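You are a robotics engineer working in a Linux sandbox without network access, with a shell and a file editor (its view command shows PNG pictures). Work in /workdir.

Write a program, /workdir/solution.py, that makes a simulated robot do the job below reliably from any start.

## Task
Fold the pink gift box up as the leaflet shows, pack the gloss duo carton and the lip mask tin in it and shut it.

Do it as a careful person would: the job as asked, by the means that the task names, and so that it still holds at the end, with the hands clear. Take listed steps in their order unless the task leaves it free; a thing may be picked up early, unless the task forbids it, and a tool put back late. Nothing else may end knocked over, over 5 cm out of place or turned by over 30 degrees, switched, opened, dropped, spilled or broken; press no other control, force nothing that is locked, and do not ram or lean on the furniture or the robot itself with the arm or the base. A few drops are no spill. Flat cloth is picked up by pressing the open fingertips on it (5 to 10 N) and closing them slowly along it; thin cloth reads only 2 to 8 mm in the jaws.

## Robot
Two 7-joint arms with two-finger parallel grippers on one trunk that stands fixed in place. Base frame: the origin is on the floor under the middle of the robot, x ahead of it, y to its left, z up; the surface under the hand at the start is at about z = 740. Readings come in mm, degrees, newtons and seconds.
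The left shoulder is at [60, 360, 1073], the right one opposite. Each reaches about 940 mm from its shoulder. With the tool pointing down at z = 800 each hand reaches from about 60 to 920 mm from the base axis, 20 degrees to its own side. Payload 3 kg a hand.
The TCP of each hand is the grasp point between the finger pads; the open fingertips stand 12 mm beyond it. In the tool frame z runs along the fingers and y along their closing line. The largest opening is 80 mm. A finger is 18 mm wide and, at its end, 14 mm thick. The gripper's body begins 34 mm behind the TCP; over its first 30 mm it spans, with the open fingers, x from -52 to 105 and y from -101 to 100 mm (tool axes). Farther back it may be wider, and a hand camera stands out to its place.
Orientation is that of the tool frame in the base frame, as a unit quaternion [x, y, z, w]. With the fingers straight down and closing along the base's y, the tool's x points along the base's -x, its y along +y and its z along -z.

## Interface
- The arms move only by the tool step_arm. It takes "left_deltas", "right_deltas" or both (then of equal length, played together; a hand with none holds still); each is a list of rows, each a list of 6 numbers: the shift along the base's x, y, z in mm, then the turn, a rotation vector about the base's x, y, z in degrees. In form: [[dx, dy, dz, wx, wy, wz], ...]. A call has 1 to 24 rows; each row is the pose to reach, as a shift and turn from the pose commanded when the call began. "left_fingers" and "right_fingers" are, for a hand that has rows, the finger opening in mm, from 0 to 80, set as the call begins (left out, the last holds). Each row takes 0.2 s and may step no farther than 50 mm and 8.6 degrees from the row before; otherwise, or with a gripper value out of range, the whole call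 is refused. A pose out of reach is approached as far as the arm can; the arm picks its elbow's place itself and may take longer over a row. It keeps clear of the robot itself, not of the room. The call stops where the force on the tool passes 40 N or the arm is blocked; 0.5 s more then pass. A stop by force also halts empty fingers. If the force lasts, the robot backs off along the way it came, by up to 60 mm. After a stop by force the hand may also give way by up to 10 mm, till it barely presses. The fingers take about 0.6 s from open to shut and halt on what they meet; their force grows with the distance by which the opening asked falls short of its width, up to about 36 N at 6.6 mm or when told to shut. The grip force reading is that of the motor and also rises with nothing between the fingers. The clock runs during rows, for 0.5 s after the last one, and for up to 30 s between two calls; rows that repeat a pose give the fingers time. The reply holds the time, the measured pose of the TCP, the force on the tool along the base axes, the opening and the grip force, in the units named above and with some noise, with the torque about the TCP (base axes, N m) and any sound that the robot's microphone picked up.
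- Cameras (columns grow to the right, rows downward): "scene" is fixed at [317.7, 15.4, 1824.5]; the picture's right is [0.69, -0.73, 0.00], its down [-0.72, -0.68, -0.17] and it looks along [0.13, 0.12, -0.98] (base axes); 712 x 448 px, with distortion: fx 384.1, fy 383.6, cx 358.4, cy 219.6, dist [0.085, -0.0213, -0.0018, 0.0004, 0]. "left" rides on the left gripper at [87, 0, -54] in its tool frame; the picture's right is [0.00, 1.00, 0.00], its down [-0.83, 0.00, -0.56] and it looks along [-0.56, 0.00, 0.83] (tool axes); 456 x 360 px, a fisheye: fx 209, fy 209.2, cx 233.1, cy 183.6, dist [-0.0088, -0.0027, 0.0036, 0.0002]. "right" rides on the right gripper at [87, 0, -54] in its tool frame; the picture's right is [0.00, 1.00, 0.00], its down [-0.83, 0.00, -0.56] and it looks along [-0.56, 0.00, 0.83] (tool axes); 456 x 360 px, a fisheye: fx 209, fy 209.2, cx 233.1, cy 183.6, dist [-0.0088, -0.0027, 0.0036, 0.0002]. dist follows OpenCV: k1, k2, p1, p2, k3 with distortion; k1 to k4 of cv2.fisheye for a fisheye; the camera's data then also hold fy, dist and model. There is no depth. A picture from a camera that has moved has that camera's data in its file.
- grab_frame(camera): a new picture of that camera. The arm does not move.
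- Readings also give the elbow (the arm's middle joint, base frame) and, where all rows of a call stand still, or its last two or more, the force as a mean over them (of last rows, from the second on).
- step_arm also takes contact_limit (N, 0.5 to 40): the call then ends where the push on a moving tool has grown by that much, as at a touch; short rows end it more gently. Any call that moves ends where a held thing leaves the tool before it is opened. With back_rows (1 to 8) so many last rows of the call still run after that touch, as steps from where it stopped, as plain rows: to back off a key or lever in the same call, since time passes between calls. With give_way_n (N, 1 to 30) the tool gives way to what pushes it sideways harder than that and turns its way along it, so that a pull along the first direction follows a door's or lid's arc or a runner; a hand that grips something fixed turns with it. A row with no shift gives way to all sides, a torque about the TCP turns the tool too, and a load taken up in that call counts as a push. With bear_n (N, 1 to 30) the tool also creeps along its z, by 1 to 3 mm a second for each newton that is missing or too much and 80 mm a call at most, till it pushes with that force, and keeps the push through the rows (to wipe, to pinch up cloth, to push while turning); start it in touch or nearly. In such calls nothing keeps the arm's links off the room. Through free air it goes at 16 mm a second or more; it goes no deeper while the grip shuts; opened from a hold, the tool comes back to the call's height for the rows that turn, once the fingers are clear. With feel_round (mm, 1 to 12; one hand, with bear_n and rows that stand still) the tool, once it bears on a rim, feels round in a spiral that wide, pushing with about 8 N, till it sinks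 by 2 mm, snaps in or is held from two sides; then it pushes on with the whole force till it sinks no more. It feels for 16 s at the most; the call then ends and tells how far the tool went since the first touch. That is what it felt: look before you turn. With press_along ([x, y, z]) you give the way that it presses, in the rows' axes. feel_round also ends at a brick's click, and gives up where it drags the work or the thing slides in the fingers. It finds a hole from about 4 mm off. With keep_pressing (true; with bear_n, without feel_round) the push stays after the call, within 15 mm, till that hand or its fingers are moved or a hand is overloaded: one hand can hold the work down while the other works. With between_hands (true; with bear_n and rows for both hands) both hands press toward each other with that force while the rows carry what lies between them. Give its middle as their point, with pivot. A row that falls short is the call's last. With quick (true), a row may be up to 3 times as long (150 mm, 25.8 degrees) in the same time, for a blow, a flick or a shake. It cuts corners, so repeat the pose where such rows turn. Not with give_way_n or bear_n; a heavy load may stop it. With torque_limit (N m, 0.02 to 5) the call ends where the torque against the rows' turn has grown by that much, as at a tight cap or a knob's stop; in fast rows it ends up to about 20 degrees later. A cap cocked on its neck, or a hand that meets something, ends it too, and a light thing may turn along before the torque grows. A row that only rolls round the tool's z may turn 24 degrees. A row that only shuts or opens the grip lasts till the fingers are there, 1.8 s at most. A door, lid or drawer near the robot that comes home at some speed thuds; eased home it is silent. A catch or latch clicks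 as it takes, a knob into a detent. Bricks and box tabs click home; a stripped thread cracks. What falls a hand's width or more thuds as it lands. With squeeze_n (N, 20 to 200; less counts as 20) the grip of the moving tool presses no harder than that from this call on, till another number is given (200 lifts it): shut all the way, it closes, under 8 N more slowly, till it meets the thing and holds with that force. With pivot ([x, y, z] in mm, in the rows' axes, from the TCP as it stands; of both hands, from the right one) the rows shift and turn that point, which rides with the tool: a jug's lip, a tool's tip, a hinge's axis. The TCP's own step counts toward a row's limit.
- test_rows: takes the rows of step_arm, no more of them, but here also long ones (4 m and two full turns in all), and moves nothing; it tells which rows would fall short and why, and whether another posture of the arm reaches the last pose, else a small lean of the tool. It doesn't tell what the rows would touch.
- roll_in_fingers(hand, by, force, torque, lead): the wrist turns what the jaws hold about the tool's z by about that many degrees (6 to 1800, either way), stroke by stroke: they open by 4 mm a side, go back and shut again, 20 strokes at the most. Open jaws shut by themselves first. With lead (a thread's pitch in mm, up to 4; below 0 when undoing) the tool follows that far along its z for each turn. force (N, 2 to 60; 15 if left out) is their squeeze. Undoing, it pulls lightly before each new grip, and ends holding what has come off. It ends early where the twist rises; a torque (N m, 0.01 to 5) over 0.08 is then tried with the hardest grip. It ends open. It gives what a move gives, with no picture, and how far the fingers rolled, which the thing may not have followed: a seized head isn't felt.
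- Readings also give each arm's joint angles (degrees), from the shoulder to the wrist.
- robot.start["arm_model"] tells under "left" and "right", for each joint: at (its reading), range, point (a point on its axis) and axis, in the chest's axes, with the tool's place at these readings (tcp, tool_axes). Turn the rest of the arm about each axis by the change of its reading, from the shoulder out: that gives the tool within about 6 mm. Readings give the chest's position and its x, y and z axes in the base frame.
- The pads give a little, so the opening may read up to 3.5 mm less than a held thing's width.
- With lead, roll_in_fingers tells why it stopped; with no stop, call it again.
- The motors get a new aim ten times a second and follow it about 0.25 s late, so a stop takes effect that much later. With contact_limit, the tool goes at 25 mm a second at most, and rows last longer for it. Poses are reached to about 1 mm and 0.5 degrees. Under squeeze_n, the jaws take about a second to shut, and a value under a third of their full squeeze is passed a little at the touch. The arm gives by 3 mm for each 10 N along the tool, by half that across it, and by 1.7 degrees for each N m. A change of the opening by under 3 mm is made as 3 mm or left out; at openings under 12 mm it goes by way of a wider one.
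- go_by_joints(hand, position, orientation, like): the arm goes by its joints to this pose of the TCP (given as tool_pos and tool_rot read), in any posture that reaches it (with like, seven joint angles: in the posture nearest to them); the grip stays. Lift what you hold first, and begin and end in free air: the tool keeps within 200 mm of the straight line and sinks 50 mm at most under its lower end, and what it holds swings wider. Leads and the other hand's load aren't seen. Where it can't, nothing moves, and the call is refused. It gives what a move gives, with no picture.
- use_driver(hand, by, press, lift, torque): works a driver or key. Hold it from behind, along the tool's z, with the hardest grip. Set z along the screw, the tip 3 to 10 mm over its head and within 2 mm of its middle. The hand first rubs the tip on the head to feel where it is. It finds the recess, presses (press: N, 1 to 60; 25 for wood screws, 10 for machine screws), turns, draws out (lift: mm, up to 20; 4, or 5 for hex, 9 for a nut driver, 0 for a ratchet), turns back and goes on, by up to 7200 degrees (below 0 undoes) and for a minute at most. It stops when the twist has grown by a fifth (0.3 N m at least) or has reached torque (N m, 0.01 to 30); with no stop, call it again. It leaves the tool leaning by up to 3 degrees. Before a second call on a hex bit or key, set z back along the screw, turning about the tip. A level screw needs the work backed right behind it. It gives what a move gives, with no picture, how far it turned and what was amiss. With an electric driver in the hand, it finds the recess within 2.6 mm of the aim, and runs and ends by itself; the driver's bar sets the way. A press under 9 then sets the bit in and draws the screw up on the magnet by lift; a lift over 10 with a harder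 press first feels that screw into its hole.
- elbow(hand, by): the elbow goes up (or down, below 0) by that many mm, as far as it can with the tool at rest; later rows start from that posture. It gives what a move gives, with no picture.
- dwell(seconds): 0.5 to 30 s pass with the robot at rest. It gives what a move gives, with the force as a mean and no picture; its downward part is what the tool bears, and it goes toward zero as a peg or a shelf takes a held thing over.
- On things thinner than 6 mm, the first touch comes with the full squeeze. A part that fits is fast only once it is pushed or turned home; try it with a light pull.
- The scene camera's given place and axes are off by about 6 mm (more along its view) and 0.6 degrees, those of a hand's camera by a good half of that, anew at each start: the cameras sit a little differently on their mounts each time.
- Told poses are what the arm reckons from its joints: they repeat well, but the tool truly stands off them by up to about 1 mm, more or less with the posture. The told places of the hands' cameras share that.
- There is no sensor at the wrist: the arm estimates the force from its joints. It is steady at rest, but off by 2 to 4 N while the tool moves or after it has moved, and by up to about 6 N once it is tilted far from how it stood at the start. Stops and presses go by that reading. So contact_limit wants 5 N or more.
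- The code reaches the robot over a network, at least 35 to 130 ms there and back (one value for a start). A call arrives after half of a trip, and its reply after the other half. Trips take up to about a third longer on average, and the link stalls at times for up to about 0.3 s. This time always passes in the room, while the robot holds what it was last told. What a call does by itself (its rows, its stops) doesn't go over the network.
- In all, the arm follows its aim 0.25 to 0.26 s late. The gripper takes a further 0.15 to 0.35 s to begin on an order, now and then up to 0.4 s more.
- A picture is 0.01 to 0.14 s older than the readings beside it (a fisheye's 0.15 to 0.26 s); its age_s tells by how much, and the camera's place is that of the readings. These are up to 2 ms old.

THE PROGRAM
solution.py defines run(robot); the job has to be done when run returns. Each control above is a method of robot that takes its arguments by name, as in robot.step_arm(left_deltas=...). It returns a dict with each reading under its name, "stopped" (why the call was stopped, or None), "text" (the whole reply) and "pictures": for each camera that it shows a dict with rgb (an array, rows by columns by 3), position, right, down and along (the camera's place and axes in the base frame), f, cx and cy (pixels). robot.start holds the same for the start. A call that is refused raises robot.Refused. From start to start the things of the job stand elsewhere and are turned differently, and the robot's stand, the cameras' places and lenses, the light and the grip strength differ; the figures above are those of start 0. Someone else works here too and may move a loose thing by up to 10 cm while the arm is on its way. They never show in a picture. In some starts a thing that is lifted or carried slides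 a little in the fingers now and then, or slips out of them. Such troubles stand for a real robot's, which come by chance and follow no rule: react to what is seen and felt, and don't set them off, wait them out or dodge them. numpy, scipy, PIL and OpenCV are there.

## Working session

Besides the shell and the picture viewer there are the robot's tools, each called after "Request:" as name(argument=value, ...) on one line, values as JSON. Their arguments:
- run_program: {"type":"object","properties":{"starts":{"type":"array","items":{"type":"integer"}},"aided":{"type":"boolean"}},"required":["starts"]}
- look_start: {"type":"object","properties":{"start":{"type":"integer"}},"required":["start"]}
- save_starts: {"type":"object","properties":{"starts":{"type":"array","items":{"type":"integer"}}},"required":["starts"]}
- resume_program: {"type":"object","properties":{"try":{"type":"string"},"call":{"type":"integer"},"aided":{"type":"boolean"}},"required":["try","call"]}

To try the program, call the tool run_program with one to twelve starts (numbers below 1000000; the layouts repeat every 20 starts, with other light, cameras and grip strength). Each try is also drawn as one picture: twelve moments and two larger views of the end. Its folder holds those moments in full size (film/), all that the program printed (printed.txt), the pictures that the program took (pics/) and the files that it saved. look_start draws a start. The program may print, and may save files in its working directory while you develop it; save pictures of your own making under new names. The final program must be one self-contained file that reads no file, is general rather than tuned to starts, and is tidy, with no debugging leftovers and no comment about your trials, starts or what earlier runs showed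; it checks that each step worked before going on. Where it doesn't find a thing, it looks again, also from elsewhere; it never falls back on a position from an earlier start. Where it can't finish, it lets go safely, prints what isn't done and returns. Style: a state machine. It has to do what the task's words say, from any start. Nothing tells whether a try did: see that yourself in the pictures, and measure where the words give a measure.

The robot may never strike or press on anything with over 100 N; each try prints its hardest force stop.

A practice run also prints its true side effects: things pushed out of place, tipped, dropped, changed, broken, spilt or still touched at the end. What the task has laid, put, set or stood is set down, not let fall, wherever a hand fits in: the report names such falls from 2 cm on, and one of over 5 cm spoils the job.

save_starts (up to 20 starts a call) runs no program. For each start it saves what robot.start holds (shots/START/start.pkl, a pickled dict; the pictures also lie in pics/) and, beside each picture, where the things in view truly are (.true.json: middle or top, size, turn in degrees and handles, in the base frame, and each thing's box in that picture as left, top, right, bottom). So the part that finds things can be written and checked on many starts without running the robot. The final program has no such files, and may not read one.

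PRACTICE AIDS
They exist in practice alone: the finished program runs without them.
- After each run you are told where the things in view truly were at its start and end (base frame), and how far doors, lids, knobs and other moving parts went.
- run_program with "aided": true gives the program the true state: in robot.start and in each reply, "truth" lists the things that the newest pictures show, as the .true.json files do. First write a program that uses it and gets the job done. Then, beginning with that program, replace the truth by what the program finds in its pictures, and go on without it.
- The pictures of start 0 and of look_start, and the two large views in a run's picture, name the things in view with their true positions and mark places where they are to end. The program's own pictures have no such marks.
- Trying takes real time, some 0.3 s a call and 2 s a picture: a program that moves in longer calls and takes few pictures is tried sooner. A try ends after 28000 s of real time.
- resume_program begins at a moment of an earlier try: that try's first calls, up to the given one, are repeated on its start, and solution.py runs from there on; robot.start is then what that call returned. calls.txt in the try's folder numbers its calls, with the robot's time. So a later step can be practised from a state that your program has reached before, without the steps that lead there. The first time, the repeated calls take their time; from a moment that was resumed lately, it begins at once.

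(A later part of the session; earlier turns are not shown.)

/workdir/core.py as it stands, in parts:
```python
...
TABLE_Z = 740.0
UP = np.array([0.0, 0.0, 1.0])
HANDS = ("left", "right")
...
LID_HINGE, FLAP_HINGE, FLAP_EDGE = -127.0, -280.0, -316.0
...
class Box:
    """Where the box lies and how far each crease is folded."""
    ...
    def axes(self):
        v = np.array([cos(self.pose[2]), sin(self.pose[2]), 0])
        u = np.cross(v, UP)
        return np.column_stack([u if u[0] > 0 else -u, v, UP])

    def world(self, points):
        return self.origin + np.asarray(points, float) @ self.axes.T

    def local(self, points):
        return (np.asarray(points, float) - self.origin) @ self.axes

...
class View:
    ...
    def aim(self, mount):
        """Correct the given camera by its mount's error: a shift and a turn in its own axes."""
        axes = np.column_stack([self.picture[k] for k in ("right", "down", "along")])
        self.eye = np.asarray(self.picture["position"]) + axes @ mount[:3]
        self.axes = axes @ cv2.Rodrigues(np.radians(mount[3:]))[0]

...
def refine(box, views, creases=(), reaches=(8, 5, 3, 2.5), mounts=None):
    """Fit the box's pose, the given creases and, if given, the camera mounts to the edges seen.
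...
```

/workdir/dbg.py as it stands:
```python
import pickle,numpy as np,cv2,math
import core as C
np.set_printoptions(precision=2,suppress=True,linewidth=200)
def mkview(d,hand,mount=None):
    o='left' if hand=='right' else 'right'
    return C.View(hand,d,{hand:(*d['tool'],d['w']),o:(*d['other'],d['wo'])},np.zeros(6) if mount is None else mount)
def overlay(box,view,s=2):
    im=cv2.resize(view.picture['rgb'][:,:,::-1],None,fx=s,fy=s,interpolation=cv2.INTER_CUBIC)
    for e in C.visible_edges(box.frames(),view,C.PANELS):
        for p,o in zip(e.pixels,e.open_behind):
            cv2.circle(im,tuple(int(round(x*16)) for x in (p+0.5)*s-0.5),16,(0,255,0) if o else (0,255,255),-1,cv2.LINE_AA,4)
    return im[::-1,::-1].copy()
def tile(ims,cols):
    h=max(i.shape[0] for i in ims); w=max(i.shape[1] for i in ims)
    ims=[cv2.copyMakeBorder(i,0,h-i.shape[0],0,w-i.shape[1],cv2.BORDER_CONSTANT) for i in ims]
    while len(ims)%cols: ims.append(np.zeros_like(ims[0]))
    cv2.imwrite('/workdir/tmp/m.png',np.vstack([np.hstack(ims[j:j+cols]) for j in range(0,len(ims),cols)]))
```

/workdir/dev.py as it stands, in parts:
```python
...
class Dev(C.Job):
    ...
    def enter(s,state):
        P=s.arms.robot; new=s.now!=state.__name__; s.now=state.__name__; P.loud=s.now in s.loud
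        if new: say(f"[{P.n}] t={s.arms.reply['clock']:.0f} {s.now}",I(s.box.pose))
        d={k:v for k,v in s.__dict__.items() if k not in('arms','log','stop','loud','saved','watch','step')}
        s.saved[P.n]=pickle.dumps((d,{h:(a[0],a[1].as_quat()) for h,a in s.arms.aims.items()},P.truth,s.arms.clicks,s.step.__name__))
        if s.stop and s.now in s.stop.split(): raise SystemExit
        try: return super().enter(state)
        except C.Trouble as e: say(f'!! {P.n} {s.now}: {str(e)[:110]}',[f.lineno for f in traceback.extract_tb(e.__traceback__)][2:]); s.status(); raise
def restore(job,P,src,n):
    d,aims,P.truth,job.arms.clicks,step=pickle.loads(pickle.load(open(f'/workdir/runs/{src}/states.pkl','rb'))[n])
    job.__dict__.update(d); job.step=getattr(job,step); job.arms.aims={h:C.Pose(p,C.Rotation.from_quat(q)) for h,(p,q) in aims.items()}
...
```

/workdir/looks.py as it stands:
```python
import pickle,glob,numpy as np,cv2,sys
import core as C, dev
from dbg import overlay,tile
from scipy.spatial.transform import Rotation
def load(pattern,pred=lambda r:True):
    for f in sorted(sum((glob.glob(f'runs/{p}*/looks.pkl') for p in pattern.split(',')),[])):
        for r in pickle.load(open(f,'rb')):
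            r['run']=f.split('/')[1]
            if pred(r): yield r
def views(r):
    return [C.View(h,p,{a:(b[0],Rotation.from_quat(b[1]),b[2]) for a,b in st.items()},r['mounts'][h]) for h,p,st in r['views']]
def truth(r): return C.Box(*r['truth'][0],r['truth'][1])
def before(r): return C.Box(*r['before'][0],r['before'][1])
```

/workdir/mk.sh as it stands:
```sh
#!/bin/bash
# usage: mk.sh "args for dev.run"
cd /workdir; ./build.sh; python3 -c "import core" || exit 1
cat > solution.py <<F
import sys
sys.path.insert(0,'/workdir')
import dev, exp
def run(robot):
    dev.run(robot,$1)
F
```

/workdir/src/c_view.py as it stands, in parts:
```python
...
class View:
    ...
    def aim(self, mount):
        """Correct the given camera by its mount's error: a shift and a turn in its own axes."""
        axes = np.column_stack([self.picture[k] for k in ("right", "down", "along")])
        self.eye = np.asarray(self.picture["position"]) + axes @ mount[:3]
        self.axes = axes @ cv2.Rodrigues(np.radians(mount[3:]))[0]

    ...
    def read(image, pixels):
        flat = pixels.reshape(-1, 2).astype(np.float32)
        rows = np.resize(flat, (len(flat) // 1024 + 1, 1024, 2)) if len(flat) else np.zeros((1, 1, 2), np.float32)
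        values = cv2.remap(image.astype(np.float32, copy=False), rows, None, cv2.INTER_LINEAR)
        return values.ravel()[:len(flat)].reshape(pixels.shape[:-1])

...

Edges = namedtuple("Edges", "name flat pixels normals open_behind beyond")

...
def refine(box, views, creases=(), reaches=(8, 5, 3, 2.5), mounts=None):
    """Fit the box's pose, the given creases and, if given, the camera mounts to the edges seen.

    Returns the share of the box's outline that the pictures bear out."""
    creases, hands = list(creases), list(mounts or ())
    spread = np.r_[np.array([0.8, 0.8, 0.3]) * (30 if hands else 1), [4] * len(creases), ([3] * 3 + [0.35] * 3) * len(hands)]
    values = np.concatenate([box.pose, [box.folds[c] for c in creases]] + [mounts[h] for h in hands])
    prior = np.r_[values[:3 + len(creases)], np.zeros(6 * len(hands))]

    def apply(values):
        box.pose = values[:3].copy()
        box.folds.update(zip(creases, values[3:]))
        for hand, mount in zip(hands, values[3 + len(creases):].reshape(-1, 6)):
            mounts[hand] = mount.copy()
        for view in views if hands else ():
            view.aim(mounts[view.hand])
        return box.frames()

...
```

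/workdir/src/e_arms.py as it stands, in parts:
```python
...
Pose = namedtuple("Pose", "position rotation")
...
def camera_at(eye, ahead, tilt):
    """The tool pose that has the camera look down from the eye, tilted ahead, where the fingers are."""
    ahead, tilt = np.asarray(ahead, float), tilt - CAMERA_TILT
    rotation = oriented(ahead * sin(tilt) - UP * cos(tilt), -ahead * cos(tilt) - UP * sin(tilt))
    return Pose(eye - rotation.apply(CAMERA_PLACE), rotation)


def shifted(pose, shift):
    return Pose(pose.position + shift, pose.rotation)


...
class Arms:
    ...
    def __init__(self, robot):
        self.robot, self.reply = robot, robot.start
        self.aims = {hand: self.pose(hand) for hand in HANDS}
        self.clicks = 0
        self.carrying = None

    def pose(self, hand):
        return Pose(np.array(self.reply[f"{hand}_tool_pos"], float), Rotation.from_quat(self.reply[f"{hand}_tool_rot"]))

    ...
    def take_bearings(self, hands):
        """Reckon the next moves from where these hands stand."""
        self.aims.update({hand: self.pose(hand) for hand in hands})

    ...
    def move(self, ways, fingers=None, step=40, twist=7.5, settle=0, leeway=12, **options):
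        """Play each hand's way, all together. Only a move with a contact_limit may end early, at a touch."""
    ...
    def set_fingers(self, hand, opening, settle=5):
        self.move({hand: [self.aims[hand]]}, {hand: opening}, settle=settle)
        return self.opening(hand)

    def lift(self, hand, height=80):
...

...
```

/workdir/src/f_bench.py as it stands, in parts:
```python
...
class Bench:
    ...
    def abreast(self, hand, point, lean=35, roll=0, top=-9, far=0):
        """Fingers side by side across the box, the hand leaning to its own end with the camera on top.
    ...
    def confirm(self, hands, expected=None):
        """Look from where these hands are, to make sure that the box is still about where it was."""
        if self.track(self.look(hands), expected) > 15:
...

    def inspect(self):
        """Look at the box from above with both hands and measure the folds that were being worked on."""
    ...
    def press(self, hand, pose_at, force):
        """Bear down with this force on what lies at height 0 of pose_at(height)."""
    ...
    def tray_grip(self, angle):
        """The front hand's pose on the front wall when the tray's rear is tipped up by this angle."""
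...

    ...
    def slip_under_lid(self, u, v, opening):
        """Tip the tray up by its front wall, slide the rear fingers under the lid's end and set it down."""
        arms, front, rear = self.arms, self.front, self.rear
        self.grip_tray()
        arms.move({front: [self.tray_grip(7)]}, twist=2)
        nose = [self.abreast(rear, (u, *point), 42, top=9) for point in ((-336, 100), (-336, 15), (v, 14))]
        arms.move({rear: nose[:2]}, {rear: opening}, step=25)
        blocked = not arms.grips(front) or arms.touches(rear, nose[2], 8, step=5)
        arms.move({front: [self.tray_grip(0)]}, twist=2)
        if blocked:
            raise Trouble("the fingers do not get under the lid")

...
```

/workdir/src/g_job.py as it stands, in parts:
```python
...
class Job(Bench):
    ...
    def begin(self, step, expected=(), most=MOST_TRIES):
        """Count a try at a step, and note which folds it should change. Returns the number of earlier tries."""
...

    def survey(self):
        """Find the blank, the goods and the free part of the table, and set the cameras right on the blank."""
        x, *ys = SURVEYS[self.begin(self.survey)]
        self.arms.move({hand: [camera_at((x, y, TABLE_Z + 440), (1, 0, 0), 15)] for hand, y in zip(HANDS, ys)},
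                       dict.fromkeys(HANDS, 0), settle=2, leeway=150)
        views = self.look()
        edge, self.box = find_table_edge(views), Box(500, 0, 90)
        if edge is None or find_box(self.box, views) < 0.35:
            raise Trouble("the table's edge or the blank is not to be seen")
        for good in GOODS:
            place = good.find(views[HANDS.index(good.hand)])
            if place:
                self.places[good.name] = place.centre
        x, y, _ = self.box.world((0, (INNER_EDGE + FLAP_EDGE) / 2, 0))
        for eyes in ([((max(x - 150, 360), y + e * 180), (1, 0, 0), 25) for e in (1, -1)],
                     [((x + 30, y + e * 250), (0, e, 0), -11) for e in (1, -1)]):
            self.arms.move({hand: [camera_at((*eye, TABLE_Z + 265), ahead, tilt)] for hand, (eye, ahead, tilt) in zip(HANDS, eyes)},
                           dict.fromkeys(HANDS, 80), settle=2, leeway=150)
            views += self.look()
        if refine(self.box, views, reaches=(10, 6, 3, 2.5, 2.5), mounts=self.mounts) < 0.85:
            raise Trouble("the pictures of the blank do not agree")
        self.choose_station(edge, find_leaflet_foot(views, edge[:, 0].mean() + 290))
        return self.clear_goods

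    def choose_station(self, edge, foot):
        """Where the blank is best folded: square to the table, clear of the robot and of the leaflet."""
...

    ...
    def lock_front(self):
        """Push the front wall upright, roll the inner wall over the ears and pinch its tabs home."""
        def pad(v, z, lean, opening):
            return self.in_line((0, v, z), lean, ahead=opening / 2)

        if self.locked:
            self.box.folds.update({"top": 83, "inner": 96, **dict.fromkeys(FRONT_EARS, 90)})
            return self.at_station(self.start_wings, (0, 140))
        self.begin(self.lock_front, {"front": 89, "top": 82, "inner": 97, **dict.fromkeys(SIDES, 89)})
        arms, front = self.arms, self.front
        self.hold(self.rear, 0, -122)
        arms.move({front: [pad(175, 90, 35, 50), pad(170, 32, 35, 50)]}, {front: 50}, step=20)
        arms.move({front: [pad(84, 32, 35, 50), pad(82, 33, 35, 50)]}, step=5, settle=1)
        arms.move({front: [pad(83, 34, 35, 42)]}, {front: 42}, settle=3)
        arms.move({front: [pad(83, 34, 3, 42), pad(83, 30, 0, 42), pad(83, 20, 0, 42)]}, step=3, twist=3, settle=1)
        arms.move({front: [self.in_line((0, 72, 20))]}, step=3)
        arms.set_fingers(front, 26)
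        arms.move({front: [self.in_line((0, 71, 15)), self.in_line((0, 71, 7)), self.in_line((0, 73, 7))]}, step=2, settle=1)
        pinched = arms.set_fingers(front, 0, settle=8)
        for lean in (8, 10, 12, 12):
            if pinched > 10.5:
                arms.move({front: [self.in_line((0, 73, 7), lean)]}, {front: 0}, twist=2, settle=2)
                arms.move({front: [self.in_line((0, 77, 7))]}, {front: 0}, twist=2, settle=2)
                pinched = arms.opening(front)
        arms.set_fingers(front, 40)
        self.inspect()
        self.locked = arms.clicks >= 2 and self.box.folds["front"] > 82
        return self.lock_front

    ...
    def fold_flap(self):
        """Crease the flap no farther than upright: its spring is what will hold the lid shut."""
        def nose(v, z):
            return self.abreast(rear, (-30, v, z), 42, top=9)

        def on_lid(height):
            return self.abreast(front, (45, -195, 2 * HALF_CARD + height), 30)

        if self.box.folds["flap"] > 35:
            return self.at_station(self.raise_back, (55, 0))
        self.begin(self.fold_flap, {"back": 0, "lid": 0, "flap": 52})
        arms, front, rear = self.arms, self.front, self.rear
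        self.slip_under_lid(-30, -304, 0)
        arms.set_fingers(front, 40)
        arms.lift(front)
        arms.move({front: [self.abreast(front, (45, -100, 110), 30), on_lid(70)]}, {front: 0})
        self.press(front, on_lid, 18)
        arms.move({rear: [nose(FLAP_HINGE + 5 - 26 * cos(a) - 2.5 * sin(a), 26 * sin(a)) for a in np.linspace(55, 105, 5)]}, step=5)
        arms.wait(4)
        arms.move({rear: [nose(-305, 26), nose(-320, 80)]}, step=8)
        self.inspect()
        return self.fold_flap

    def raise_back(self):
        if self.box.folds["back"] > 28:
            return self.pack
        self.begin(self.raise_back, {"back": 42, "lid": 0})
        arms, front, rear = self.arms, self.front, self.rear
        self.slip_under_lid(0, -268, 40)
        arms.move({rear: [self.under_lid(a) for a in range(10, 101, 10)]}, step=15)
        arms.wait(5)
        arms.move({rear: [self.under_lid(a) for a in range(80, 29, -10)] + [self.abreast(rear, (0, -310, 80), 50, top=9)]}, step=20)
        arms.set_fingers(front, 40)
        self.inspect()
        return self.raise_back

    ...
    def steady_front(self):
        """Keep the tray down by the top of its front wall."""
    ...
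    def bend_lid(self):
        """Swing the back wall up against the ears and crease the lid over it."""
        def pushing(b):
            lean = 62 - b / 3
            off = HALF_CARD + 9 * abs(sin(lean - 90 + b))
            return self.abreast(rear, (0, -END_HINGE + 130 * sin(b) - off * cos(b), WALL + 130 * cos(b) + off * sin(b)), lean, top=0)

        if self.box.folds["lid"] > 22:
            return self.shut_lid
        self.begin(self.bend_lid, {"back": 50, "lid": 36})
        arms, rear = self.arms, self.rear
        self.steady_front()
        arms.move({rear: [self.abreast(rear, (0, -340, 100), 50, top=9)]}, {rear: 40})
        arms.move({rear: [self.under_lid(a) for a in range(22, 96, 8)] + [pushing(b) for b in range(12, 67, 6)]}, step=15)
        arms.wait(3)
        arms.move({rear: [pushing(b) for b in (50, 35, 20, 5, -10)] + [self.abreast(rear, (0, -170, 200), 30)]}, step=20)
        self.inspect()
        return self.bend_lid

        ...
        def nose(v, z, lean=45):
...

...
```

```bash
cd /workdir && cat > t_mount2.py <<'E'
from looks import *
res={}
for f in sorted(glob.glob('runs/068*')):
    R=pickle.load(open(f+'/looks.pkl','rb'))
    for r in R: r['mounts']={h:np.zeros(6) for h in C.HANDS}
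    V=[views(r) for r in R]; tp=R[-1]['truth'][0]
    for k,h in enumerate(C.HANDS):
        b0=C.Box(*tp); m0={h:np.zeros(6)}; sh=C.refine(b0,[v[k] for v in V],reaches=(10,6,3,2.5,2.5),mounts=m0)
        b=C.Box(*tp); m={h:np.zeros(6)}; C.refine(b,[v[k] for v in V[:5]],reaches=(10,6,3,2.5,2.5),mounts=m)
        E=[]
        for i in range(9):
            v=V[i][k]; v.aim(m[h]); c=C.Box(*b0.pose); C.refine(c,[v]); C.refine(c,[v])
            pt=(0,100 if (h=='left')==(b0.axes[1,1]>0) else -200,0)
            E.append(b0.local(c.world(pt))[:2]-pt[:2])
        print(f[9:],h[0],f'{sh:.2f}',b0.pose-tp,b.pose-tp,m0[h],'dm',(m[h]-m0[h])[:3],np.abs(E).max(1).round(1))
E
python3 t_mount2.py
```

```text
start0 l 1.00 [-1.54 -1.76 -0.14] [-1.63 -1.97 -0.16] [ 2.18 -2.4  -2.29 -0.05  0.22 -0.31] dm [-0.21 -0.3  -0.16] [0.9 0.4 0.1 0.3 0.  0.7 0.2 0.1 0.3]
start0 r 0.99 [-0.39 -0.56 -0.13] [ 0.35 -0.62 -0.25] [-2.01  2.98 -0.02 -0.06  0.25  0.17] dm [-0.08 -0.29  0.28] [0.4 0.5 0.2 0.5 0.3 0.5 0.4 0.3 0.2]
start14 l 1.00 [-0.04 -0.68  0.37] [-0.03 -0.73  0.34] [-0.38 -0.98  0.61  0.03 -0.07 -0.06] dm [-0.41 -0.45 -0.51] [0.3 0.2 0.3 0.1 0.3 0.3 0.3 0.2 0.1]
start14 r 0.99 [ 0.86 -0.72  0.31] [ 1.34 -0.91  0.18] [-0.76 -1.2  -1.88 -0.17  0.28  0.01] dm [-0.24  0.1   0.49] [0.5 0.2 0.2 0.7 0.7 0.9 0.4 0.2 0. ]
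start15 l 1.00 [-0.05  0.81 -0.04] [0.22 0.61 0.07] [ 3.33  1.95  2.19  0.2  -0.11  0.18] dm [-0.16 -0.04 -0.09] [0.1 0.4 0.3 0.2 0.4 0.2 0.4 0.4 0.4]
start15 r 0.99 [ 0.38  1.08 -0.34] [ 1.03  0.96 -0.44] [  3.26   2.33 -13.02   0.11  -0.14  -0.12] dm [-0.19  0.13  0.52] [0.3 0.3 0.  0.6 0.4 0.6 0.4 0.2 0.1]
start3 l 0.99 [-0.75  0.54  0.25] [1.54 0.18 0.71] [-0.68  1.74  3.84 -0.42  0.05 -0.  ] dm [-0.17  0.09  0.36] [0.8 0.4 0.6 0.5 0.9 0.6 1.1 1.1 0.4]
start3 r 1.00 [1.09 2.31 0.24] [-0.07  2.47  0.62] [-0.13 -1.28 -1.96 -0.27  0.15 -0.21] dm [-0.11 -0.57 -0.31] [0.4 0.5 0.7 0.4 0.5 0.6 0.8 0.6 0.2]
start6 l 0.99 [-0.09  1.36  0.42] [-0.15  1.36  0.36] [ 0.61  1.95  0.38 -0.05 -0.3  -0.12] dm [-0.11 -0.54  0.02] [0.4 0.2 0.3 0.  0.7 0.4 0.1 0.4 0.2]
start6 r 1.00 [-0.1   0.26  0.5 ] [-0.9   0.49  0.83] [ 1.7   0.01 -4.8  -0.34  0.3  -0.08] dm [ 0.2  -0.54 -0.61] [0.8 0.5 0.9 0.4 0.2 0.6 0.3 0.9 0.5]
start8 l 1.00 [-1.19 -0.32 -0.09] [-0.92 -0.36 -0.05] [ 1.26 -1.71  8.99 -0.23 -0.04 -0.15] dm [-0.27 -0.12 -0.5 ] [0.2 0.1 0.3 0.1 0.8 0.1 0.6 0.2 0.4]
start8 r 1.00 [-1.03  0.01 -0.24] [-1.9   0.26  0.02] [-1.87  0.82 -1.52 -0.14  0.07 -0.  ] dm [-0.19 -0.33  0.14] [0.4 0.2 0.1 0.4 0.3 0.2 0.4 0.7 0.1]
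```

```bash
cd /workdir && python3 - <<'E'
def sub(p,*pairs):
    s=open(p).read()
    for a,b in pairs:
        assert s.count(a)==1,(p,a,s.count(a))
        s=s.replace(a,b)
    open(p,'w').write(s)
open('ed.py','w').write('''def sub(p,*pairs):
    s=open(p).read()
    for a,b in pairs:
        assert s.count(a)==1,(p,a,s.count(a))
        s=s.replace(a,b)
    open(p,'w').write(s)
''')
sub('src/c_view.py',
('''        """Correct the given camera by its mount's error: a shift and a turn in its own axes."""''','''        """Correct the given camera by a shift and a turn in its own axes, and by its arm's error in x and y."""'''),
("+ axes @ mount[:3]\n","+ axes @ mount[:3] + np.r_[mount[6:], 0]\n"),
("np.radians(mount[3:])","np.radians(mount[3:6])"),
("([3] * 3 + [0.35] * 3) * len(hands)]","MOUNT_SPREAD * len(hands)]"),
("np.zeros(6 * len(hands))]","np.zeros(len(MOUNT_SPREAD) * len(hands))]"),
(".reshape(-1, 6)):",".reshape(-1, len(MOUNT_SPREAD))):"),
('''Edges = namedtuple(''','''MOUNT_SPREAD = [3, 3, 5, 0.35, 0.35, 0.35, 0.7, 0.7]

Edges = namedtuple('''))
sub('src/e_arms.py',
("        self.aims = {hand: self.pose(hand) for hand in HANDS}\n","        self.errors = dict.fromkeys(HANDS, 0.0)\n        self.aims = {hand: self.pose(hand) for hand in HANDS}\n"),
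('''Pose(np.array(self.reply[f"{hand}_tool_pos"], float), ''','''Pose(np.add(self.reply[f"{hand}_tool_pos"], self.errors[hand]), '''))
sub('src/f_bench.py',("np.zeros(6)","np.zeros(len(MOUNT_SPREAD))"))
sub('src/g_job.py',
('''        for eyes in ([((max(x - 150, 360), y + e * 180), (1, 0, 0), 25) for e in (1, -1)],
                     [((x + 30, y + e * 250), (0, e, 0), -11) for e in (1, -1)]):
            self.arms.move({hand: [camera_at((*eye, TABLE_Z + 265), ahead, tilt)] for hand, (eye, ahead, tilt) in zip(HANDS, eyes)},
                           dict.fromkeys(HANDS, 80), settle=2, leeway=150)
''','''        for dx, dy, z, sideways, tilt in (-150, 180, 265, 0, 25), (-70, 200, 150, 0, 20), (30, 230, 165, 1, 0), (30, 250, 265, 1, -11):
            ways = {hand: [camera_at((max(x + dx, 360), y + e * dy, TABLE_Z + z), (1 - sideways, e * sideways, 0), tilt)]
                    for hand, e in zip(HANDS, (1, -1))}
            self.arms.move(ways, dict.fromkeys(HANDS, 80), settle=2, leeway=150)
'''),
("        self.choose_station(edge,","        self.arms.errors = {hand: np.r_[mount[6:], 0] for hand, mount in self.mounts.items()}\n        self.arms.take_bearings(HANDS)\n        self.choose_station(edge,"),
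('''{"top": 83, "inner": 96,''','''{"front": 89, "top": 83, "inner": 96,'''),
('''        self.begin(self.fold_flap, {"back": 0, "lid": 0, "flap": 52})''','''        again = self.begin(self.fold_flap, {"back": 0, "lid": 0, "flap": 52})'''),
('''        self.slip_under_lid(-30, -304, 0)
        arms.set_fingers(front, 40)
        arms.lift(front)
        arms.move({front: [self.abreast(front, (45, -100, 110), 30), on_lid(70)]}, {front: 0})
        self.press(front, on_lid, 18)
''','''        self.slip_under_lid(-30, -298 + 2 * again, 0)
        arms.move({front: [self.abreast(front, (45, -100, 110), 30), on_lid(70)]}, {front: 0})
        self.press(front, on_lid, 18)
        self.confirm([front])
'''),
("nose(FLAP_HINGE + 5 - 26","nose(FLAP_HINGE - 1 - 26"),
('''        arms, front, rear = self.arms, self.front, self.rear
        self.slip_under_lid(0, -268, 40)
''','''        arms, rear = self.arms, self.rear
        self.slip_under_lid(0, -268, 40)
        self.steady_front()
'''),
('''top=9)]}, step=20)
        arms.set_fingers(front, 40)
        self.inspect()''','''top=9)]}, step=20)
        self.inspect()'''),
('''{"back": 42, "lid": 0}''','''{"back": 42, "lid": 0, "flap": 52}'''),
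)
sub('src/f_bench.py',
('''        arms.move({front: [self.tray_grip(0)]}, twist=2)
        if blocked:''','''        arms.move({front: [self.tray_grip(0)]}, twist=2)
        arms.move({front: [self.tray_grip(0)] * 5 + [shifted(self.tray_grip(0), 80 * UP)]}, {front: 40})
        if blocked:'''))
sub('dev.py',("s.arms.clicks,s.step.__name__))","s.arms.clicks,s.step.__name__,s.arms.errors))"),("job.arms.clicks,step=pickle","job.arms.clicks,step,job.arms.errors=pickle"))
E
./mk.sh "loud=('lock_front','fold_flap','raise_back','shut_lid'),watch={'fold_flap':('back','lid','flap'),'raise_back':('back','lid','flap'),'shut_lid':('back','lid','flap'),'lock_front':('front','top','inner')},echo=False"
```

```text
(no output)
```

Request:
run_program(starts=[3,14], aided=true)

```text
start 3: the program ran to its end; ended at 919 s after 809 calls; force stops 0; side effects: none; picture: runs/069_start3/film.png
truly, at the start (base frame, mm): pink gift box middle [526.0, -78.0, 741.0], turned -18.0 degrees; gloss duo carton middle [588.0, 311.0, 749.0], turned 159.0 degrees; pink gift box inside top [527.0, -77.0, 743.0], turned -18.0 degrees; lip mask tin middle [579.0, -392.0, 749.0], turned -109.0 degrees; pink gift box inner wall middle [479.0, -226.0, 741.0], turned to 0.0 degrees (shut 90.0, open 0.0); pink gift box wall top middle [487.0, -202.0, 741.0], turned to -0.0 degrees (shut 90.0, open 0.0); pink gift box front wall middle [494.0, -178.0, 741.0], turned to -0.0 degrees (shut 90.0, open 0.0); pink gift box lid flap middle [617.0, 205.0, 741.0], turned to 0.0 degrees (shut 90.0, open 0.0); pink gift box lid middle [588.0, 115.0, 741.0], turned to 0.0 degrees (shut 90.0, open 0.0); pink gift box right lid wing middle [688.0, 86.0, 741.0], turned to 0.0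 degrees (shut 90.0, open 0.0); pink gift box right front ear middle [602.0, -215.0, 741.0], turned to -0.0 degrees (shut 90.0, open 0.0); pink gift box left front ear middle [385.0, -145.0, 741.0], turned to -0.0 degrees (shut 90.0, open 0.0); gift box leaflet middle [894.0, 74.0, 873.0], turned -83.0 degrees; pink gift box left lid wing middle [490.0, 150.0, 741.0], turned to 0.0 degrees (shut 90.0, open 0.0); pink gift box back wall middle [558.0, 21.0, 741.0], turned to -0.0 degrees (shut 90.0, open 0.0); pink gift box right side middle [635.0, -113.0, 741.0], turned to 0.0 degrees (shut 90.0, open 0.0)
truly, at the end (base frame, mm): pink gift box middle [575.0, -332.0, 741.0], turned -2.0 degrees; gloss duo carton middle [535.0, 344.0, 749.0], turned -180.0 degrees; pink gift box inside top [575.0, -330.0, 743.0], turned -2.0 degrees; lip mask tin middle [580.0, -456.0, 749.0], turned -103.0 degrees; pink gift box wall top middle [572.0, -410.0, 786.0], turned to 92.7 degrees (shut 90.0, open 0.0); pink gift box front wall middle [572.0, -414.0, 764.0], turned to 89.4 degrees (shut 90.0, open 0.0); pink gift box right front ear middle [635.0, -412.0, 764.0], turned to 89.6 degrees (shut 90.0, open 0.0); pink gift box inner wall middle [573.0, -407.0, 764.0], turned to 86.4 degrees (shut 90.0, open 0.0); pink gift box left front ear middle [509.0, -408.0, 764.0], turned to 89.6 degrees (shut 90.0, open 0.0); pink gift box right side middle [666.0, -335.0, 764.0], turned to 89.6 degrees (shut 90.0, open 0.0); pink gift box lid flap middle [583.0, -44.0, 759.0], turned to 60.9 degrees (shut 90.0, open 0.0); pink gift box left side middle [483.0, -329.0, 764.0], turned to 89.6 degrees (shut 90.0, open 0.0); pink gift box right back ear middle [643.0, -253.0, 764.0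], turned to 83.8 degrees (shut 90.0, open 0.0); pink gift box left back ear middle [511.0, -249.0, 764.0], turned to 83.2 degrees (shut 90.0, open 0.0); gift box leaflet middle [894.0, 74.0, 873.0], turned -83.0 degrees; pink gift box back wall middle [578.0, -228.0, 742.0], turned to 1.0 degrees (shut 90.0, open 0.0)
truly, parts that move: pink gift box inner wall turns from 90 (shut) to 0 (open) degrees: 0 at the start, -1.6 to 109.6 on the way, 86.4 at the end; pink gift box wall top turns from 90 (shut) to 0 (open) degrees: -0 at the start, -0 to 136.8 on the way, 92.7 at the end; pink gift box front wall turns from 90 (shut) to 0 (open) degrees: -0 at the start, -0.1 to 90.7 on the way, 89.4 at the end; pink gift box lid flap turns from 90 (shut) to 0 (open) degrees: 0 at the start, 0 to 104.6 on the way, 60.9 at the end; pink gift box lid turns from 90 (shut) to 0 (open) degrees: 0 at the start, -11.1 to 4.8 on the way, -0.7 at the end; pink gift box right lid wing turns from 90 (shut) to 0 (open) degrees: 0 at the start, 0 to 165.1 on the way, 95.6 at the end; pink gift box right front ear turns from 90 (shut) to 0 (open) degrees: -0 at the start, -12.7 to 147.6 on the way, 89.6 at the end; pink gift box left front ear turns from 90 (shut) to 0 (open) degrees: -0 at the start, -23.7 to 150.2 on the way, 89.6 at the end
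Trouble at 'fold_flap': the hand finds nothing to bear on
807 GiveUp('it did not come about in 4 tries') [('enter', 81), ('enter', 1299), ('raise_back', 1188), ('begin', 952)]

start 14: the program ran to its end; ended at 547 s after 385 calls; force stops 0; side effects: none; picture: runs/069_start14/film.png
truly, at the start (base frame, mm): pink gift box middle [618.0, 93.0, 741.0], turned -150.0 degrees; gloss duo carton middle [650.0, 458.0, 749.0], turned -35.0 degrees; pink gift box inside top [619.0, 91.0, 743.0], turned -150.0 degrees; lip mask tin middle [584.0, -234.0, 749.0], turned -124.0 degrees; pink gift box right lid wing middle [633.0, -138.0, 741.0], turned to 0.0 degrees (shut 90.0, open 0.0); pink gift box inner wall middle [540.0, 227.0, 741.0], turned to 0.0 degrees (shut 90.0, open 0.0); pink gift box right back ear middle [572.0, -54.0, 741.0], turned to 0.0 degrees (shut 90.0, open 0.0); pink gift box wall top middle [552.0, 205.0, 741.0], turned to -0.0 degrees (shut 90.0, open 0.0); pink gift box lid middle [721.0, -82.0, 741.0], turned to 0.0 degrees (shut 90.0, open 0.0); pink gift box front wall middle [566.0, 183.0, 741.0], turned to -0.0 degrees (shut 90.0, open 0.0); pink gift box lid flap middle [769.0, -164.0, 741.0], turned to 0.0 degrees (shut 90.0, open 0.0); pink gift box right front ear middle [466.0, 127.0, 741.0], turned to -0.0 degrees (shut 90.0, open 0.0); pink gift box back wall middle [671.0, 3.0, 741.0], turned to -0.0 degrees (shut 90.0, open 0.0); pink gift box left front ear middle [663.0, 243.0, 741.0], turned to -0.0 degrees (shut 90.0, open 0.0); pink gift box right side middle [520.0, 35.0, 741.0], turned to 0.0 degrees (shut 90.0, open 0.0); pink gift box left lid wing middle [812.0, -32.0, 741.0], turned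 to 0.0 degrees (shut 90.0, open 0.0)
truly, at the end (base frame, mm): pink gift box middle [561.0, 188.0, 742.0], turned -177.0 degrees; gloss duo carton middle [650.0, 458.0, 749.0], turned -35.0 degrees; pink gift box inside top [561.0, 186.0, 743.0], turned -177.0 degrees; lip mask tin middle [571.0, -346.0, 749.0], turned -124.0 degrees; pink gift box wall top middle [557.0, 266.0, 787.0], turned to 82.8 degrees (shut 90.0, open 0.0); pink gift box lid flap middle [578.0, -110.0, 742.0], turned to 0.2 degrees (shut 90.0, open 0.0); pink gift box front wall middle [557.0, 269.0, 764.0], turned to 89.4 degrees (shut 90.0, open 0.0); pink gift box left front ear middle [620.0, 269.0, 765.0], turned to 89.6 degrees (shut 90.0, open 0.0); pink gift box inner wall middle [557.0, 262.0, 765.0], turned to 96.2 degrees (shut 90.0, open 0.0); pink gift box lid middle [573.0, -15.0, 741.0], turned to 0.0 degrees (shut 90.0, open 0.0); pink gift box left lid wing middle [674.0, -13.0, 751.0], turned to 32.2 degrees (shut 90.0, open 0.0); pink gift box right lid wing middle [469.0, -24.0, 742.0], turned to 0.4 degrees (shut 90.0, open 0.0); pink gift box back wall middle [567.0, 83.0, 742.0], turned to -0.0 degrees (shut 90.0, open 0.0); pink gift box left side middle [653.0, 193.0, 764.0], turned to 88.8 degrees (shut 90.0, open 0.0); pink gift box left back ear middle [632.0, 111.0, 764.0], turned to 84.5 degrees (shut 90.0, open 0.0); pink gift box right back ear middle [499.0, 103.0, 764.0], turned to 84.6 degrees (shut 90.0, open 0.0)
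truly, parts that move: pink gift box right lid wing turns from 90 (shut) to 0 (open) degrees: 0 at the start, 0 to 13.2 on the way, 0.4 at the end; pink gift box inner wall turns from 90 (shut) to 0 (open) degrees: 0 at the start, -2.4 to 108.5 on the way, 96.2 at the end; pink gift box right back ear turns from 90 (shut) to 0 (open) degrees: 0 at the start, -25.6 to 146.8 on the way, 84.6 at the end; pink gift box wall top turns from 90 (shut) to 0 (open) degrees: -0 at the start, -0 to 134.8 on the way, 82.8 at the end; pink gift box lid turns from 90 (shut) to 0 (open) degrees: 0 at the start, -0.3 to 3.2 on the way, 0 at the end; pink gift box front wall turns from 90 (shut) to 0 (open) degrees: -0 at the start, -0.1 to 90.9 on the way, 89.4 at the end; pink gift box lid flap turns from 90 (shut) to 0 (open) degrees: 0 at the start, 0 to 0.3 on the way, 0.2 at the end; pink gift box right front ear turns from 90 (shut) to 0 (open) degrees: -0 at the start, -25.3 to 149.3 on the way, 89.6 at the end
Trouble at 'start_wings': the hand finds nothing to bear on
Trouble at 'start_wings': the hand finds nothing to bear on
Trouble at 'start_wings': the hand finds nothing to bear on
385 GiveUp('it did not come about in 4 tries') [('enter', 81), ('enter', 1299), ('start_wings', 1147), ('begin', 952)]
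```

```bash
cd /workdir; for f in runs/069*; do echo $f; grep -v '^     ' $f/log.txt; done
```

```text
runs/069_start14
[0] t=0 survey (0,0,90)
[15] t=15 clear_goods (618,92,120)
[36] t=52 move_box (618,92,120)
  45 err[-0.7  0.  -0.1] moved 66  1s
  53 err[ 0.3 -0.7  0.4] moved 38  1s
  61 err[-0.4 -0.4  0.2] moved 24 
  69 err[-0.4 -0.5  0.2] moved 18 
  77 err[-0.1 -0.7  0.4] moved 14 
  85 err[-0.3 -1.1 -0.3] moved 9 
  93 err[-0.5 -1.   0.2] moved 7 
[93] t=122 start_sides (557,29,91)
  104 err[ 0.3 -0.  -0.3] moved 15 sn=9/11 sf=13/15
  123 err[-0.3 -1.   0. ] moved 4 sn=20/23
[123] t=165 fold_sides (568,32,93)
  147 err[ 0.4 -0.2 -0.1] moved 1 sn=84/84 ben=0/-9 sf=83/82
[147] t=211 fold_back_ears (568,32,93)
  172 err[ 0.2 -0.7  0. ] moved 2 sn=85/84 ben=86/85 sf=83/82 bef=84/85
[172] t=260 fold_front_ears (569,32,93)
  198 err[-0.2 -1.1 -0.1] moved 1 sn=85/85 fen=90/86 sf=81/80 fef=90/86
[198] t=309 start_roll (570,32,93)
  215 err[-0.7 -0.2 -0.1] moved 2 F=-0/-0 T=17/16 I=3/3
[215] t=337 crease_roll (570,30,93)
  234 err[-0.4 -0.4 -0.1] moved 1 F=4/1 T=75/78 I=4/5
[234] t=370 raise_front (571,30,93)
  252 err[-0.5 -0.2 -0. ] moved 3 F=44/45 T=61/63
[252] t=403 lock_front (571,27,93)
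   # 294 ['stopped in row 10 (left hand): the held thing left the toolasured ']
   # 318 ['heard: click, click']
  328 err[ 0.2 -0.9 -0.1] moved 1 F=88/89 T=75/82 I=97/97 sn=89/89 sf=90/89
[328] t=461 move_box (572,27,93)
[338] t=481 start_wings (558,169,90)
  349 err[ 0.3 -0.6 -0.5] moved 17 wn=2/0 wf=31/32
!! 357 start_wings: the hand finds nothing to bear on [1148, 771, 738, 730]
[357] t=510 recover (564,173,93)
  361 err[ 0.6 -0.4 -0.3] moved 3 wn=1/0
[361] t=515 start_wings (564,176,93)
!! 369 start_wings: the hand finds nothing to bear on [1148, 771, 738, 730]
[369] t=526 recover (563,175,93)
  373 err[-0.1 -1.1 -0.1] moved 5 wn=2/0
[373] t=531 start_wings (563,180,93)
!! 381 start_wings: the hand finds nothing to bear on [1148, 771, 738, 730]
[381] t=541 recover (563,180,93)
  385 err[ 0.7 -1.4  0.1] moved 6 wn=2/0
[385] t=546 start_wings (562,187,93)
runs/069_start3
[0] t=0 survey (0,0,90)
[15] t=15 clear_goods (526,-77,253)
[38] t=56 move_box (526,-77,252)
  46 err[-0.   2.6  0.6] moved 26 
  54 err[0.  1.9 0.6] moved 11 
  62 err[-0.2  2.4  0.4] moved 8 
[62] t=83 start_sides (520,-30,268)
  65 err[-0.9  2.8  0.1] moved 1 
  73 err[-0.1  2.1 -0. ] moved 9 sn=15/17 sf=18/22
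[73] t=100 fold_sides (523,-32,267)
  81 err[ 0.9 -1.   1.7] moved 8 
  98 err[ 0.4  1.7 -0.1] moved 9 sn=84/84 sf=82/82
[98] t=146 fold_back_ears (524,-32,267)
  123 err[-0.6  1.4 -0.2] moved 1 sn=82/82 ben=83/84 sf=79/78 bef=84/85
[123] t=194 fold_front_ears (524,-33,267)
  148 err[-0.1  1.6 -0.2] moved 2 sn=85/84 fen=91/87 sf=83/82 fef=89/85
[148] t=242 start_roll (525,-32,267)
  165 err[-0.   2.1 -0.2] moved 3 F=2/1 T=17/16 I=3/5
[165] t=270 crease_roll (526,-30,267)
  167 err[-1.   2.9 -0.2] moved 1 
  183 err[ 0.2  1.3 -0.2] moved 2 F=6/1 T=76/79 I=4/6
[183] t=300 raise_front (526,-30,267)
  202 err[-0.1  1.7 -0.2] moved 2 F=45/45 T=62/63
[202] t=334 lock_front (527,-27,267)
   # 241 ['stopped in row 4 (right hand): the held thing left the toolasured ']
   # 244 ['stopped in row 7 (right hand): the held thing left the toolasured ']
  284 err[ 0.3  1.9 -0.2] moved 7 F=53/52 T=20/72 I=97/40 sn=86/89 sf=86/85 3s
  288 err[-0.3 10.6 -0.3] moved 9 T=20/72 I=97/40
  304 err[-1.4  1.3 -0.3] moved 9 T=20/72 I=97/40
   # 317 ['stopped in row 3 (right hand): the held thing left the toolasured ']
  363 err[-0.3  2.1 -0. ] moved 3 F=89/90 T=74/70 I=97/108 sn=89/88 sf=89/88
  367 err[-1.5  2.7 -0.1] moved 1 I=97/108
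   # 405 ['heard: click, click']
  412 err[-0.   1.8  0.1] moved 3 F=89/89 T=67/82 I=97/98 sn=90/89 sf=89/89
[412] t=500 move_box (529,-34,267)
[422] t=521 start_wings (520,-168,-90)
  433 err[-0.2  1.9 -0. ] moved 1 wn=16/15 wf=22/24
[433] t=539 fold_wings (519,-169,-90)
  441 err[ 0.5  2.8 -0. ] moved 0 
  458 err[-0.4  1.6  0.7] moved 5 wn=90/90 wf=96/96
[458] t=585 fold_flap (517,-170,-91)
!! 504 fold_flap: the hand finds nothing to bear on [1177, 730]
[506] t=615 recover (517,-171,-92)
  510 err[-0.4  1.5  0.8] moved 11 B=-3/-0 L=4/0 P=17/13
[510] t=621 fold_flap (520,-182,-90)
  557 err[-1.   1.7 -0.7] moved 9 P=17/33
  571 err[-0.5  1.5  0.1] moved 3 B=-2/-0 L=3/0 P=51/53
[571] t=669 move_box (521,-191,-90)
[581] t=687 raise_back (574,-168,-89)
  613 err[ 0.6  3.2 -0.1] moved 6 
  636 err[0.5 1.5 0.7] moved 40 B=-8/-0 L=13/0 P=61/60 11s
  668 err[ 1.9  3.2 -0.1] moved 4 B=-8/3 L=13/2
  691 err[0.3 2.1 0.2] moved 28 B=-8/-0 L=13/0 P=56/61 10s
  723 err[ 1.1  2.7 -0.6] moved 4 B=-8/3 L=13/2
  749 err[-0.2  0.8  0.7] moved 39 B=-7/1 L=13/-1 P=63/61 8s
  781 err[ 0.5  2.5 -0.4] moved 2 B=-7/5 L=13/2
  807 err[-0.1  1.4  0.7] moved 42 T=83/93 I=96/86 B=-8/1 L=15/-1 P=60/61 7s
```

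```bash
cd /workdir && awk '/lock_front/{p=1} /move_box/{if(p)exit} p' runs/069_start3/log.txt | cut -c1-150; echo; awk '/lock_front/{p=1} /move_box/{if(p)exit} p' runs/069_start14/log.txt | cut -c1-150
```

```text
[202] t=334 lock_front (527,-27,267)
     203 F (28,186,151) (0,-2,2) w80 g0 L (0,-115,83) (-1,0,1) w60 g0 F=45 T=63 I=4 (0,2) t0
     207 L (1,-114,14) (-3,1,1) w60 g0 F=45 T=63 I=4 (1,2) t0
     210 L (1,-114,9) (-5,0,11) w60 g0 F=45 T=63 I=4 (1,2) t0
     213 L (1,-114,9) (-7,0,19) w60 g0 F=45 T=63 I=4 (1,2) t0
     216 F=45 T=63 I=4 (1,2) t0
     219 L (1,-114,9) (-9,0,24) w60 g0 F=45 T=63 I=4 (1,2) t0
     223 F (0,148,47) (0,-2,0) w50 g0 F=45 T=63 I=4 (1,1) t0
     226 F (1,63,48) (1,2,1) w50 g2 F=90 T=68 I=5 (1,1) t0
     229 F (1,66,46) (0,1,2) w43 g2 F=90 T=71 I=6 (1,1) t0
     232 F (1,62,22) (0,4,6) w43 g3 F=91 T=99 I=27 (2,1) t0
     235 F (0,68,21) (1,-6,1) w43 g3 F=90 T=99 I=34 (2,1) t0
     238 F (0,71,20) (0,-3,2) w27 g5 F=90 T=99 I=47 (2,1) t0
   # 241 ['stopped in row 4 (right hand): the held thing left the toolasured ']
     241 F (2,73,18) (1,-1,0) w27 g3 L (2,-116,8) (-3,1,3) w60 g0 F=90 T=98 I=50 (3,4) t0
   # 244 ['stopped in row 7 (right hand): the held thing left the toolasured ']
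     244 F (1,73,12) (1,-2,0) w27 g2 F=90 T=99 I=55 (3,4) t0
     247 F (1,73,9) (0,2,6) w27 g3 L (3,-116,7) (-4,1,22) w60 g0 F=90 T=99 I=56 (3,4) t0
     250 F (1,74,9) (-1,6,8) w25 g22 F=90 T=97 I=60 (3,4) t0
     253 F (2,75,10) (0,5,11) w22 g21 F=89 T=97 I=62 (3,4) t0
     256 F (1,75,11) (-1,-1,8) w23 g22 F=89 T=96 I=63 (3,4) t0
     259 F (2,75,11) (1,6,10) w22 g19 F=89 T=95 I=64 (3,4) t0
     262 F (1,75,12) (-1,3,10) w22 g21 F=89 T=95 I=65 (3,4) t0
     265 F (2,76,11) (-1,6,11) w22 g19 F=89 T=94 I=66 (3,4) t0
     268 F (1,76,11) (0,1,8) w22 g20 F=89 T=93 I=67 (3,4) t0
     271 F (1,76,11) (-1,8,11) w21 g23 F=89 T=92 I=68 (3,4) t0
     274 F (2,76,11) (-1,3,10) w22 g23 F=89 T=92 I=69 (3,4) t0
     277 F (1,77,14) (-1,0,0) w41 g1 F=88 T=88 I=60 (3,4) t0
     280 F (30,184,151) (0,-2,0) w80 g0 L (30,-254,150) (-2,2,0) w80 g0 F=52 T=72 I=40 (2,8) t0
  284 err[ 0.3  1.9 -0.2] moved 7 F=53/52 T=20/72 I=97/40 sn=86/89 sf=86/85 3s
     285 L (0,-114,83) (-4,1,2) w60 g0 F=52 T=72 I=40 (0,2) t0
  288 err[-0.3 10.6 -0.3] moved 9 T=20/72 I=97/40
     289 L (1,-114,14) (-2,1,2) w60 g0 F=52 T=72 I=40 (1,11) t0
     292 L (1,-114,9) (-4,1,13) w60 g0 F=52 T=72 I=40 (1,11) t0
     295 L (1,-114,9) (-5,1,19) w60 g0 F=52 T=72 I=40 (1,11) t0
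     298 F=52 T=72 I=40 (1,11) t0
     301 L (1,-114,8) (-7,1,24) w60 g0 F=52 T=72 I=40 (1,11) t0
  304 err[-1.4  1.3 -0.3] moved 9 T=20/72 I=97/40
     305 F (0,150,46) (0,-2,2) w50 g0 F=52 T=72 I=40 (2,1) t0
     308 F (0,63,47) (1,2,2) w50 g2 F=90 T=62 I=38 (2,1) t0
     311 F (0,66,46) (0,1,2) w43 g1 F=89 T=62 I=38 (2,1) t0
     314 F (0,62,21) (1,2,4) w43 g4 F=90 T=81 I=48 (2,1) t0
   # 317 ['stopped in row 3 (right hand): the held thing left the toolasured ']
     317 F (0,67,19) (0,-1,0) w42 g1 L (2,-124,9) (-1,1,3) w60 g0 F=86 T=83 I=49 (2,4) t0
     320 F (0,69,20) (1,-5,-1) w43 g2 L (2,-124,8) (-5,0,26) w60 g0 F=86 T=82 I=52 (2,4) t1
     323 F (0,72,20) (1,1,0) w27 g4 F=88 T=88 I=67 (2,4) t4
     326 F (0,73,7) (-1,4,2) w27 g4 F=90 T=93 I=63 (2,4) t0
     329 F (0,75,8) (-2,7,2) w22 g20 F=89 T=87 I=75 (2,4) t0
     332 F (0,76,9) (-1,7,3) w19 g19 F=88 T=84 I=80 (3,4) t0
     335 F (0,76,9) (1,3,4) w20 g19 F=89 T=83 I=81 (3,4) t0
     338 F (1,77,10) (-3,12,10) w16 g22 F=89 T=78 I=91 (3,3) t0
     341 F (1,77,9) (1,5,3) w17 g22 F=90 T=74 I=94 (3,3) t0
     344 F (1,78,10) (-1,13,9) w15 g18 L (2,-125,9) (-4,-2,25) w60 g0 F=89 T=73 I=98 (3,3) t0
     347 F (1,78,9) (1,6,3) w14 g18 F=90 T=71 I=100 (3,3) t0
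     350 F (1,78,10) (-3,13,10) w14 g17 F=89 T=72 I=102 (3,3) t0
     353 F (1,78,9) (3,7,5) w13 g15 F=90 T=70 I=103 (3,3) t0
     356 F (1,78,10) (-1,-1,0) w40 g0 F=90 T=70 I=108 (3,3) t0
     359 F (30,184,151) (0,-3,1) w80 g0 L (30,-253,151) (-3,0,1) w80 g0 F=90 T=70 I=108 (3,3) t0
  363 err[-0.3  2.1 -0. ] moved 3 F=89/90 T=74/70 I=97/108 sn=89/88 sf=89/88
     364 L (0,-114,83) (-1,1,1) w60 g0 F=90 T=70 I=108 (0,2) t0
  367 err[-1.5  2.7 -0.1] moved 1 I=97/108
     368 L (0,-115,14) (-2,0,1) w60 g0 F=90 T=70 I=108 (2,3) t0
     371 L (0,-114,9) (-3,0,10) w60 g0 F=90 T=70 I=108 (2,3) t0
     374 L (0,-114,9) (-5,-1,18) w60 g0 F=90 T=70 I=108 (2,3) t0
     377 L (0,-114,9) (-7,-1,23) w60 g0 F=90 T=70 I=108 (2,3) t0
     381 F (0,148,47) (1,-2,1) w50 g0 F=90 T=70 I=107 (2,2) t0
     384 F (-1,63,47) (-1,3,1) w51 g2 F=90 T=70 I=107 (2,2) t0
     387 F (-1,66,46) (0,1,0) w43 g1 F=90 T=70 I=107 (2,2) t1
     390 F (1,62,21) (1,3,4) w43 g2 F=90 T=70 I=105 (3,2) t0
     393 F (0,71,20) (0,-1,-1) w42 g0 F=89 T=70 I=105 (3,2) t0
     396 F (0,71,20) (1,1,-1) w26 g1 F=89 T=70 I=105 (3,2) t0
     399 F (0,72,7) (1,0,-1) w26 g0 L (1,-115,8) (-6,-1,23) w60 g1 F=89 T=70 I=104 (3,2) t0
     402 F (1,77,7) (0,12,1) w9 g23 L (2,-117,8) (-5,-3,22) w60 g0 F=90 T=70 I=110 (3,0) t0
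   # 405 ['heard: click, click']
     405 F (0,72,7) (1,0,0) w40 g0 F=89 T=82 I=98 (4,0) t0
     408 F (30,184,152) (0,-4,2) w80 g0 L (30,-253,152) (-2,0,2) w80 g0 F=89 T=82 I=98 (3,0) t0
  412 err[-0.   1.8  0.1] moved 3 F=89/89 T=67/82 I=97/98 sn=90/89 sf=89/89

[252] t=403 lock_front (571,27,93)
     253 F (30,187,152) (-1,0,-1) w80 g0 L (1,-115,83) (0,1,0) w60 g0 F=45 T=63 I=3 (1,0) t0
     257 L (1,-115,14) (2,3,0) w60 g0 F=45 T=63 I=3 (1,0) t0
     260 L (0,-115,9) (-3,1,11) w60 g1 F=45 T=63 I=3 (1,0) t0
     263 L (0,-115,9) (-6,1,19) w60 g1 F=45 T=63 I=3 (1,0) t0
     266 F=45 T=63 I=3 (1,0) t0
     269 F=45 T=63 I=3 (1,0) t0
     272 L (0,-115,9) (-7,0,24) w60 g0 F=45 T=63 I=3 (1,0) t0
     276 F (-1,149,47) (0,1,0) w50 g0 F=45 T=63 I=3 (0,0) t0
     279 F (-1,63,48) (-2,5,0) w50 g1 F=90 T=67 I=4 (0,0) t0
     282 F (0,67,47) (0,3,-1) w42 g1 F=90 T=70 I=5 (0,0) t0
     285 F (2,62,28) (-1,6,15) w43 g3 F=91 T=79 I=42 (0,0) t0
     288 F (0,70,21) (0,-3,0) w43 g2 F=90 T=98 I=36 (0,0) t0
     291 F (0,71,22) (-2,-1,4) w27 g3 F=90 T=98 I=46 (0,0) t0
   # 294 ['stopped in row 10 (left hand): the held thing left the toolasured ']
     294 F (0,72,9) (0,-1,1) w26 g2 L (1,-115,10) (1,2,3) w60 g0 F=90 T=98 I=57 (0,1) t0
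     297 F (0,72,9) (1,-1,5) w26 g2 L (1,-115,9) (-7,1,27) w60 g0 F=90 T=98 I=58 (0,1) t0
     300 F (0,73,9) (-1,4,4) w23 g30 F=89 T=93 I=67 (0,1) t0
     303 F (0,75,9) (-2,7,8) w19 g32 F=88 T=84 I=81 (0,1) t0
     306 F (1,76,10) (-1,1,4) w18 g31 L (1,-115,9) (-3,0,26) w60 g1 F=90 T=79 I=87 (0,1) t0
     309 F (1,77,10) (-1,9,8) w15 g21 F=89 T=74 I=97 (0,1) t0
     312 F (1,77,9) (-3,2,6) w15 g20 F=90 T=73 I=99 (0,1) t0
     315 F (1,78,9) (-2,11,5) w12 g32 L (1,-116,9) (-3,-1,27) w60 g0 F=90 T=72 I=108 (0,1) t1
   # 318 ['heard: click, click']
     318 F (1,80,8) (-1,8,7) w9 g32 F=90 T=82 I=99 (0,1) t0
     321 F (1,80,9) (0,0,0) w40 g0 F=89 T=82 I=97 (0,1) t0
     324 F (31,185,151) (1,0,0) w80 g0 L (30,-254,151) (-2,3,0) w80 g0 F=89 T=82 I=97 (0,1) t0
  328 err[ 0.2 -0.9 -0.1] moved 1 F=88/89 T=75/82 I=97/97 sn=89/89 sf=90/89
```

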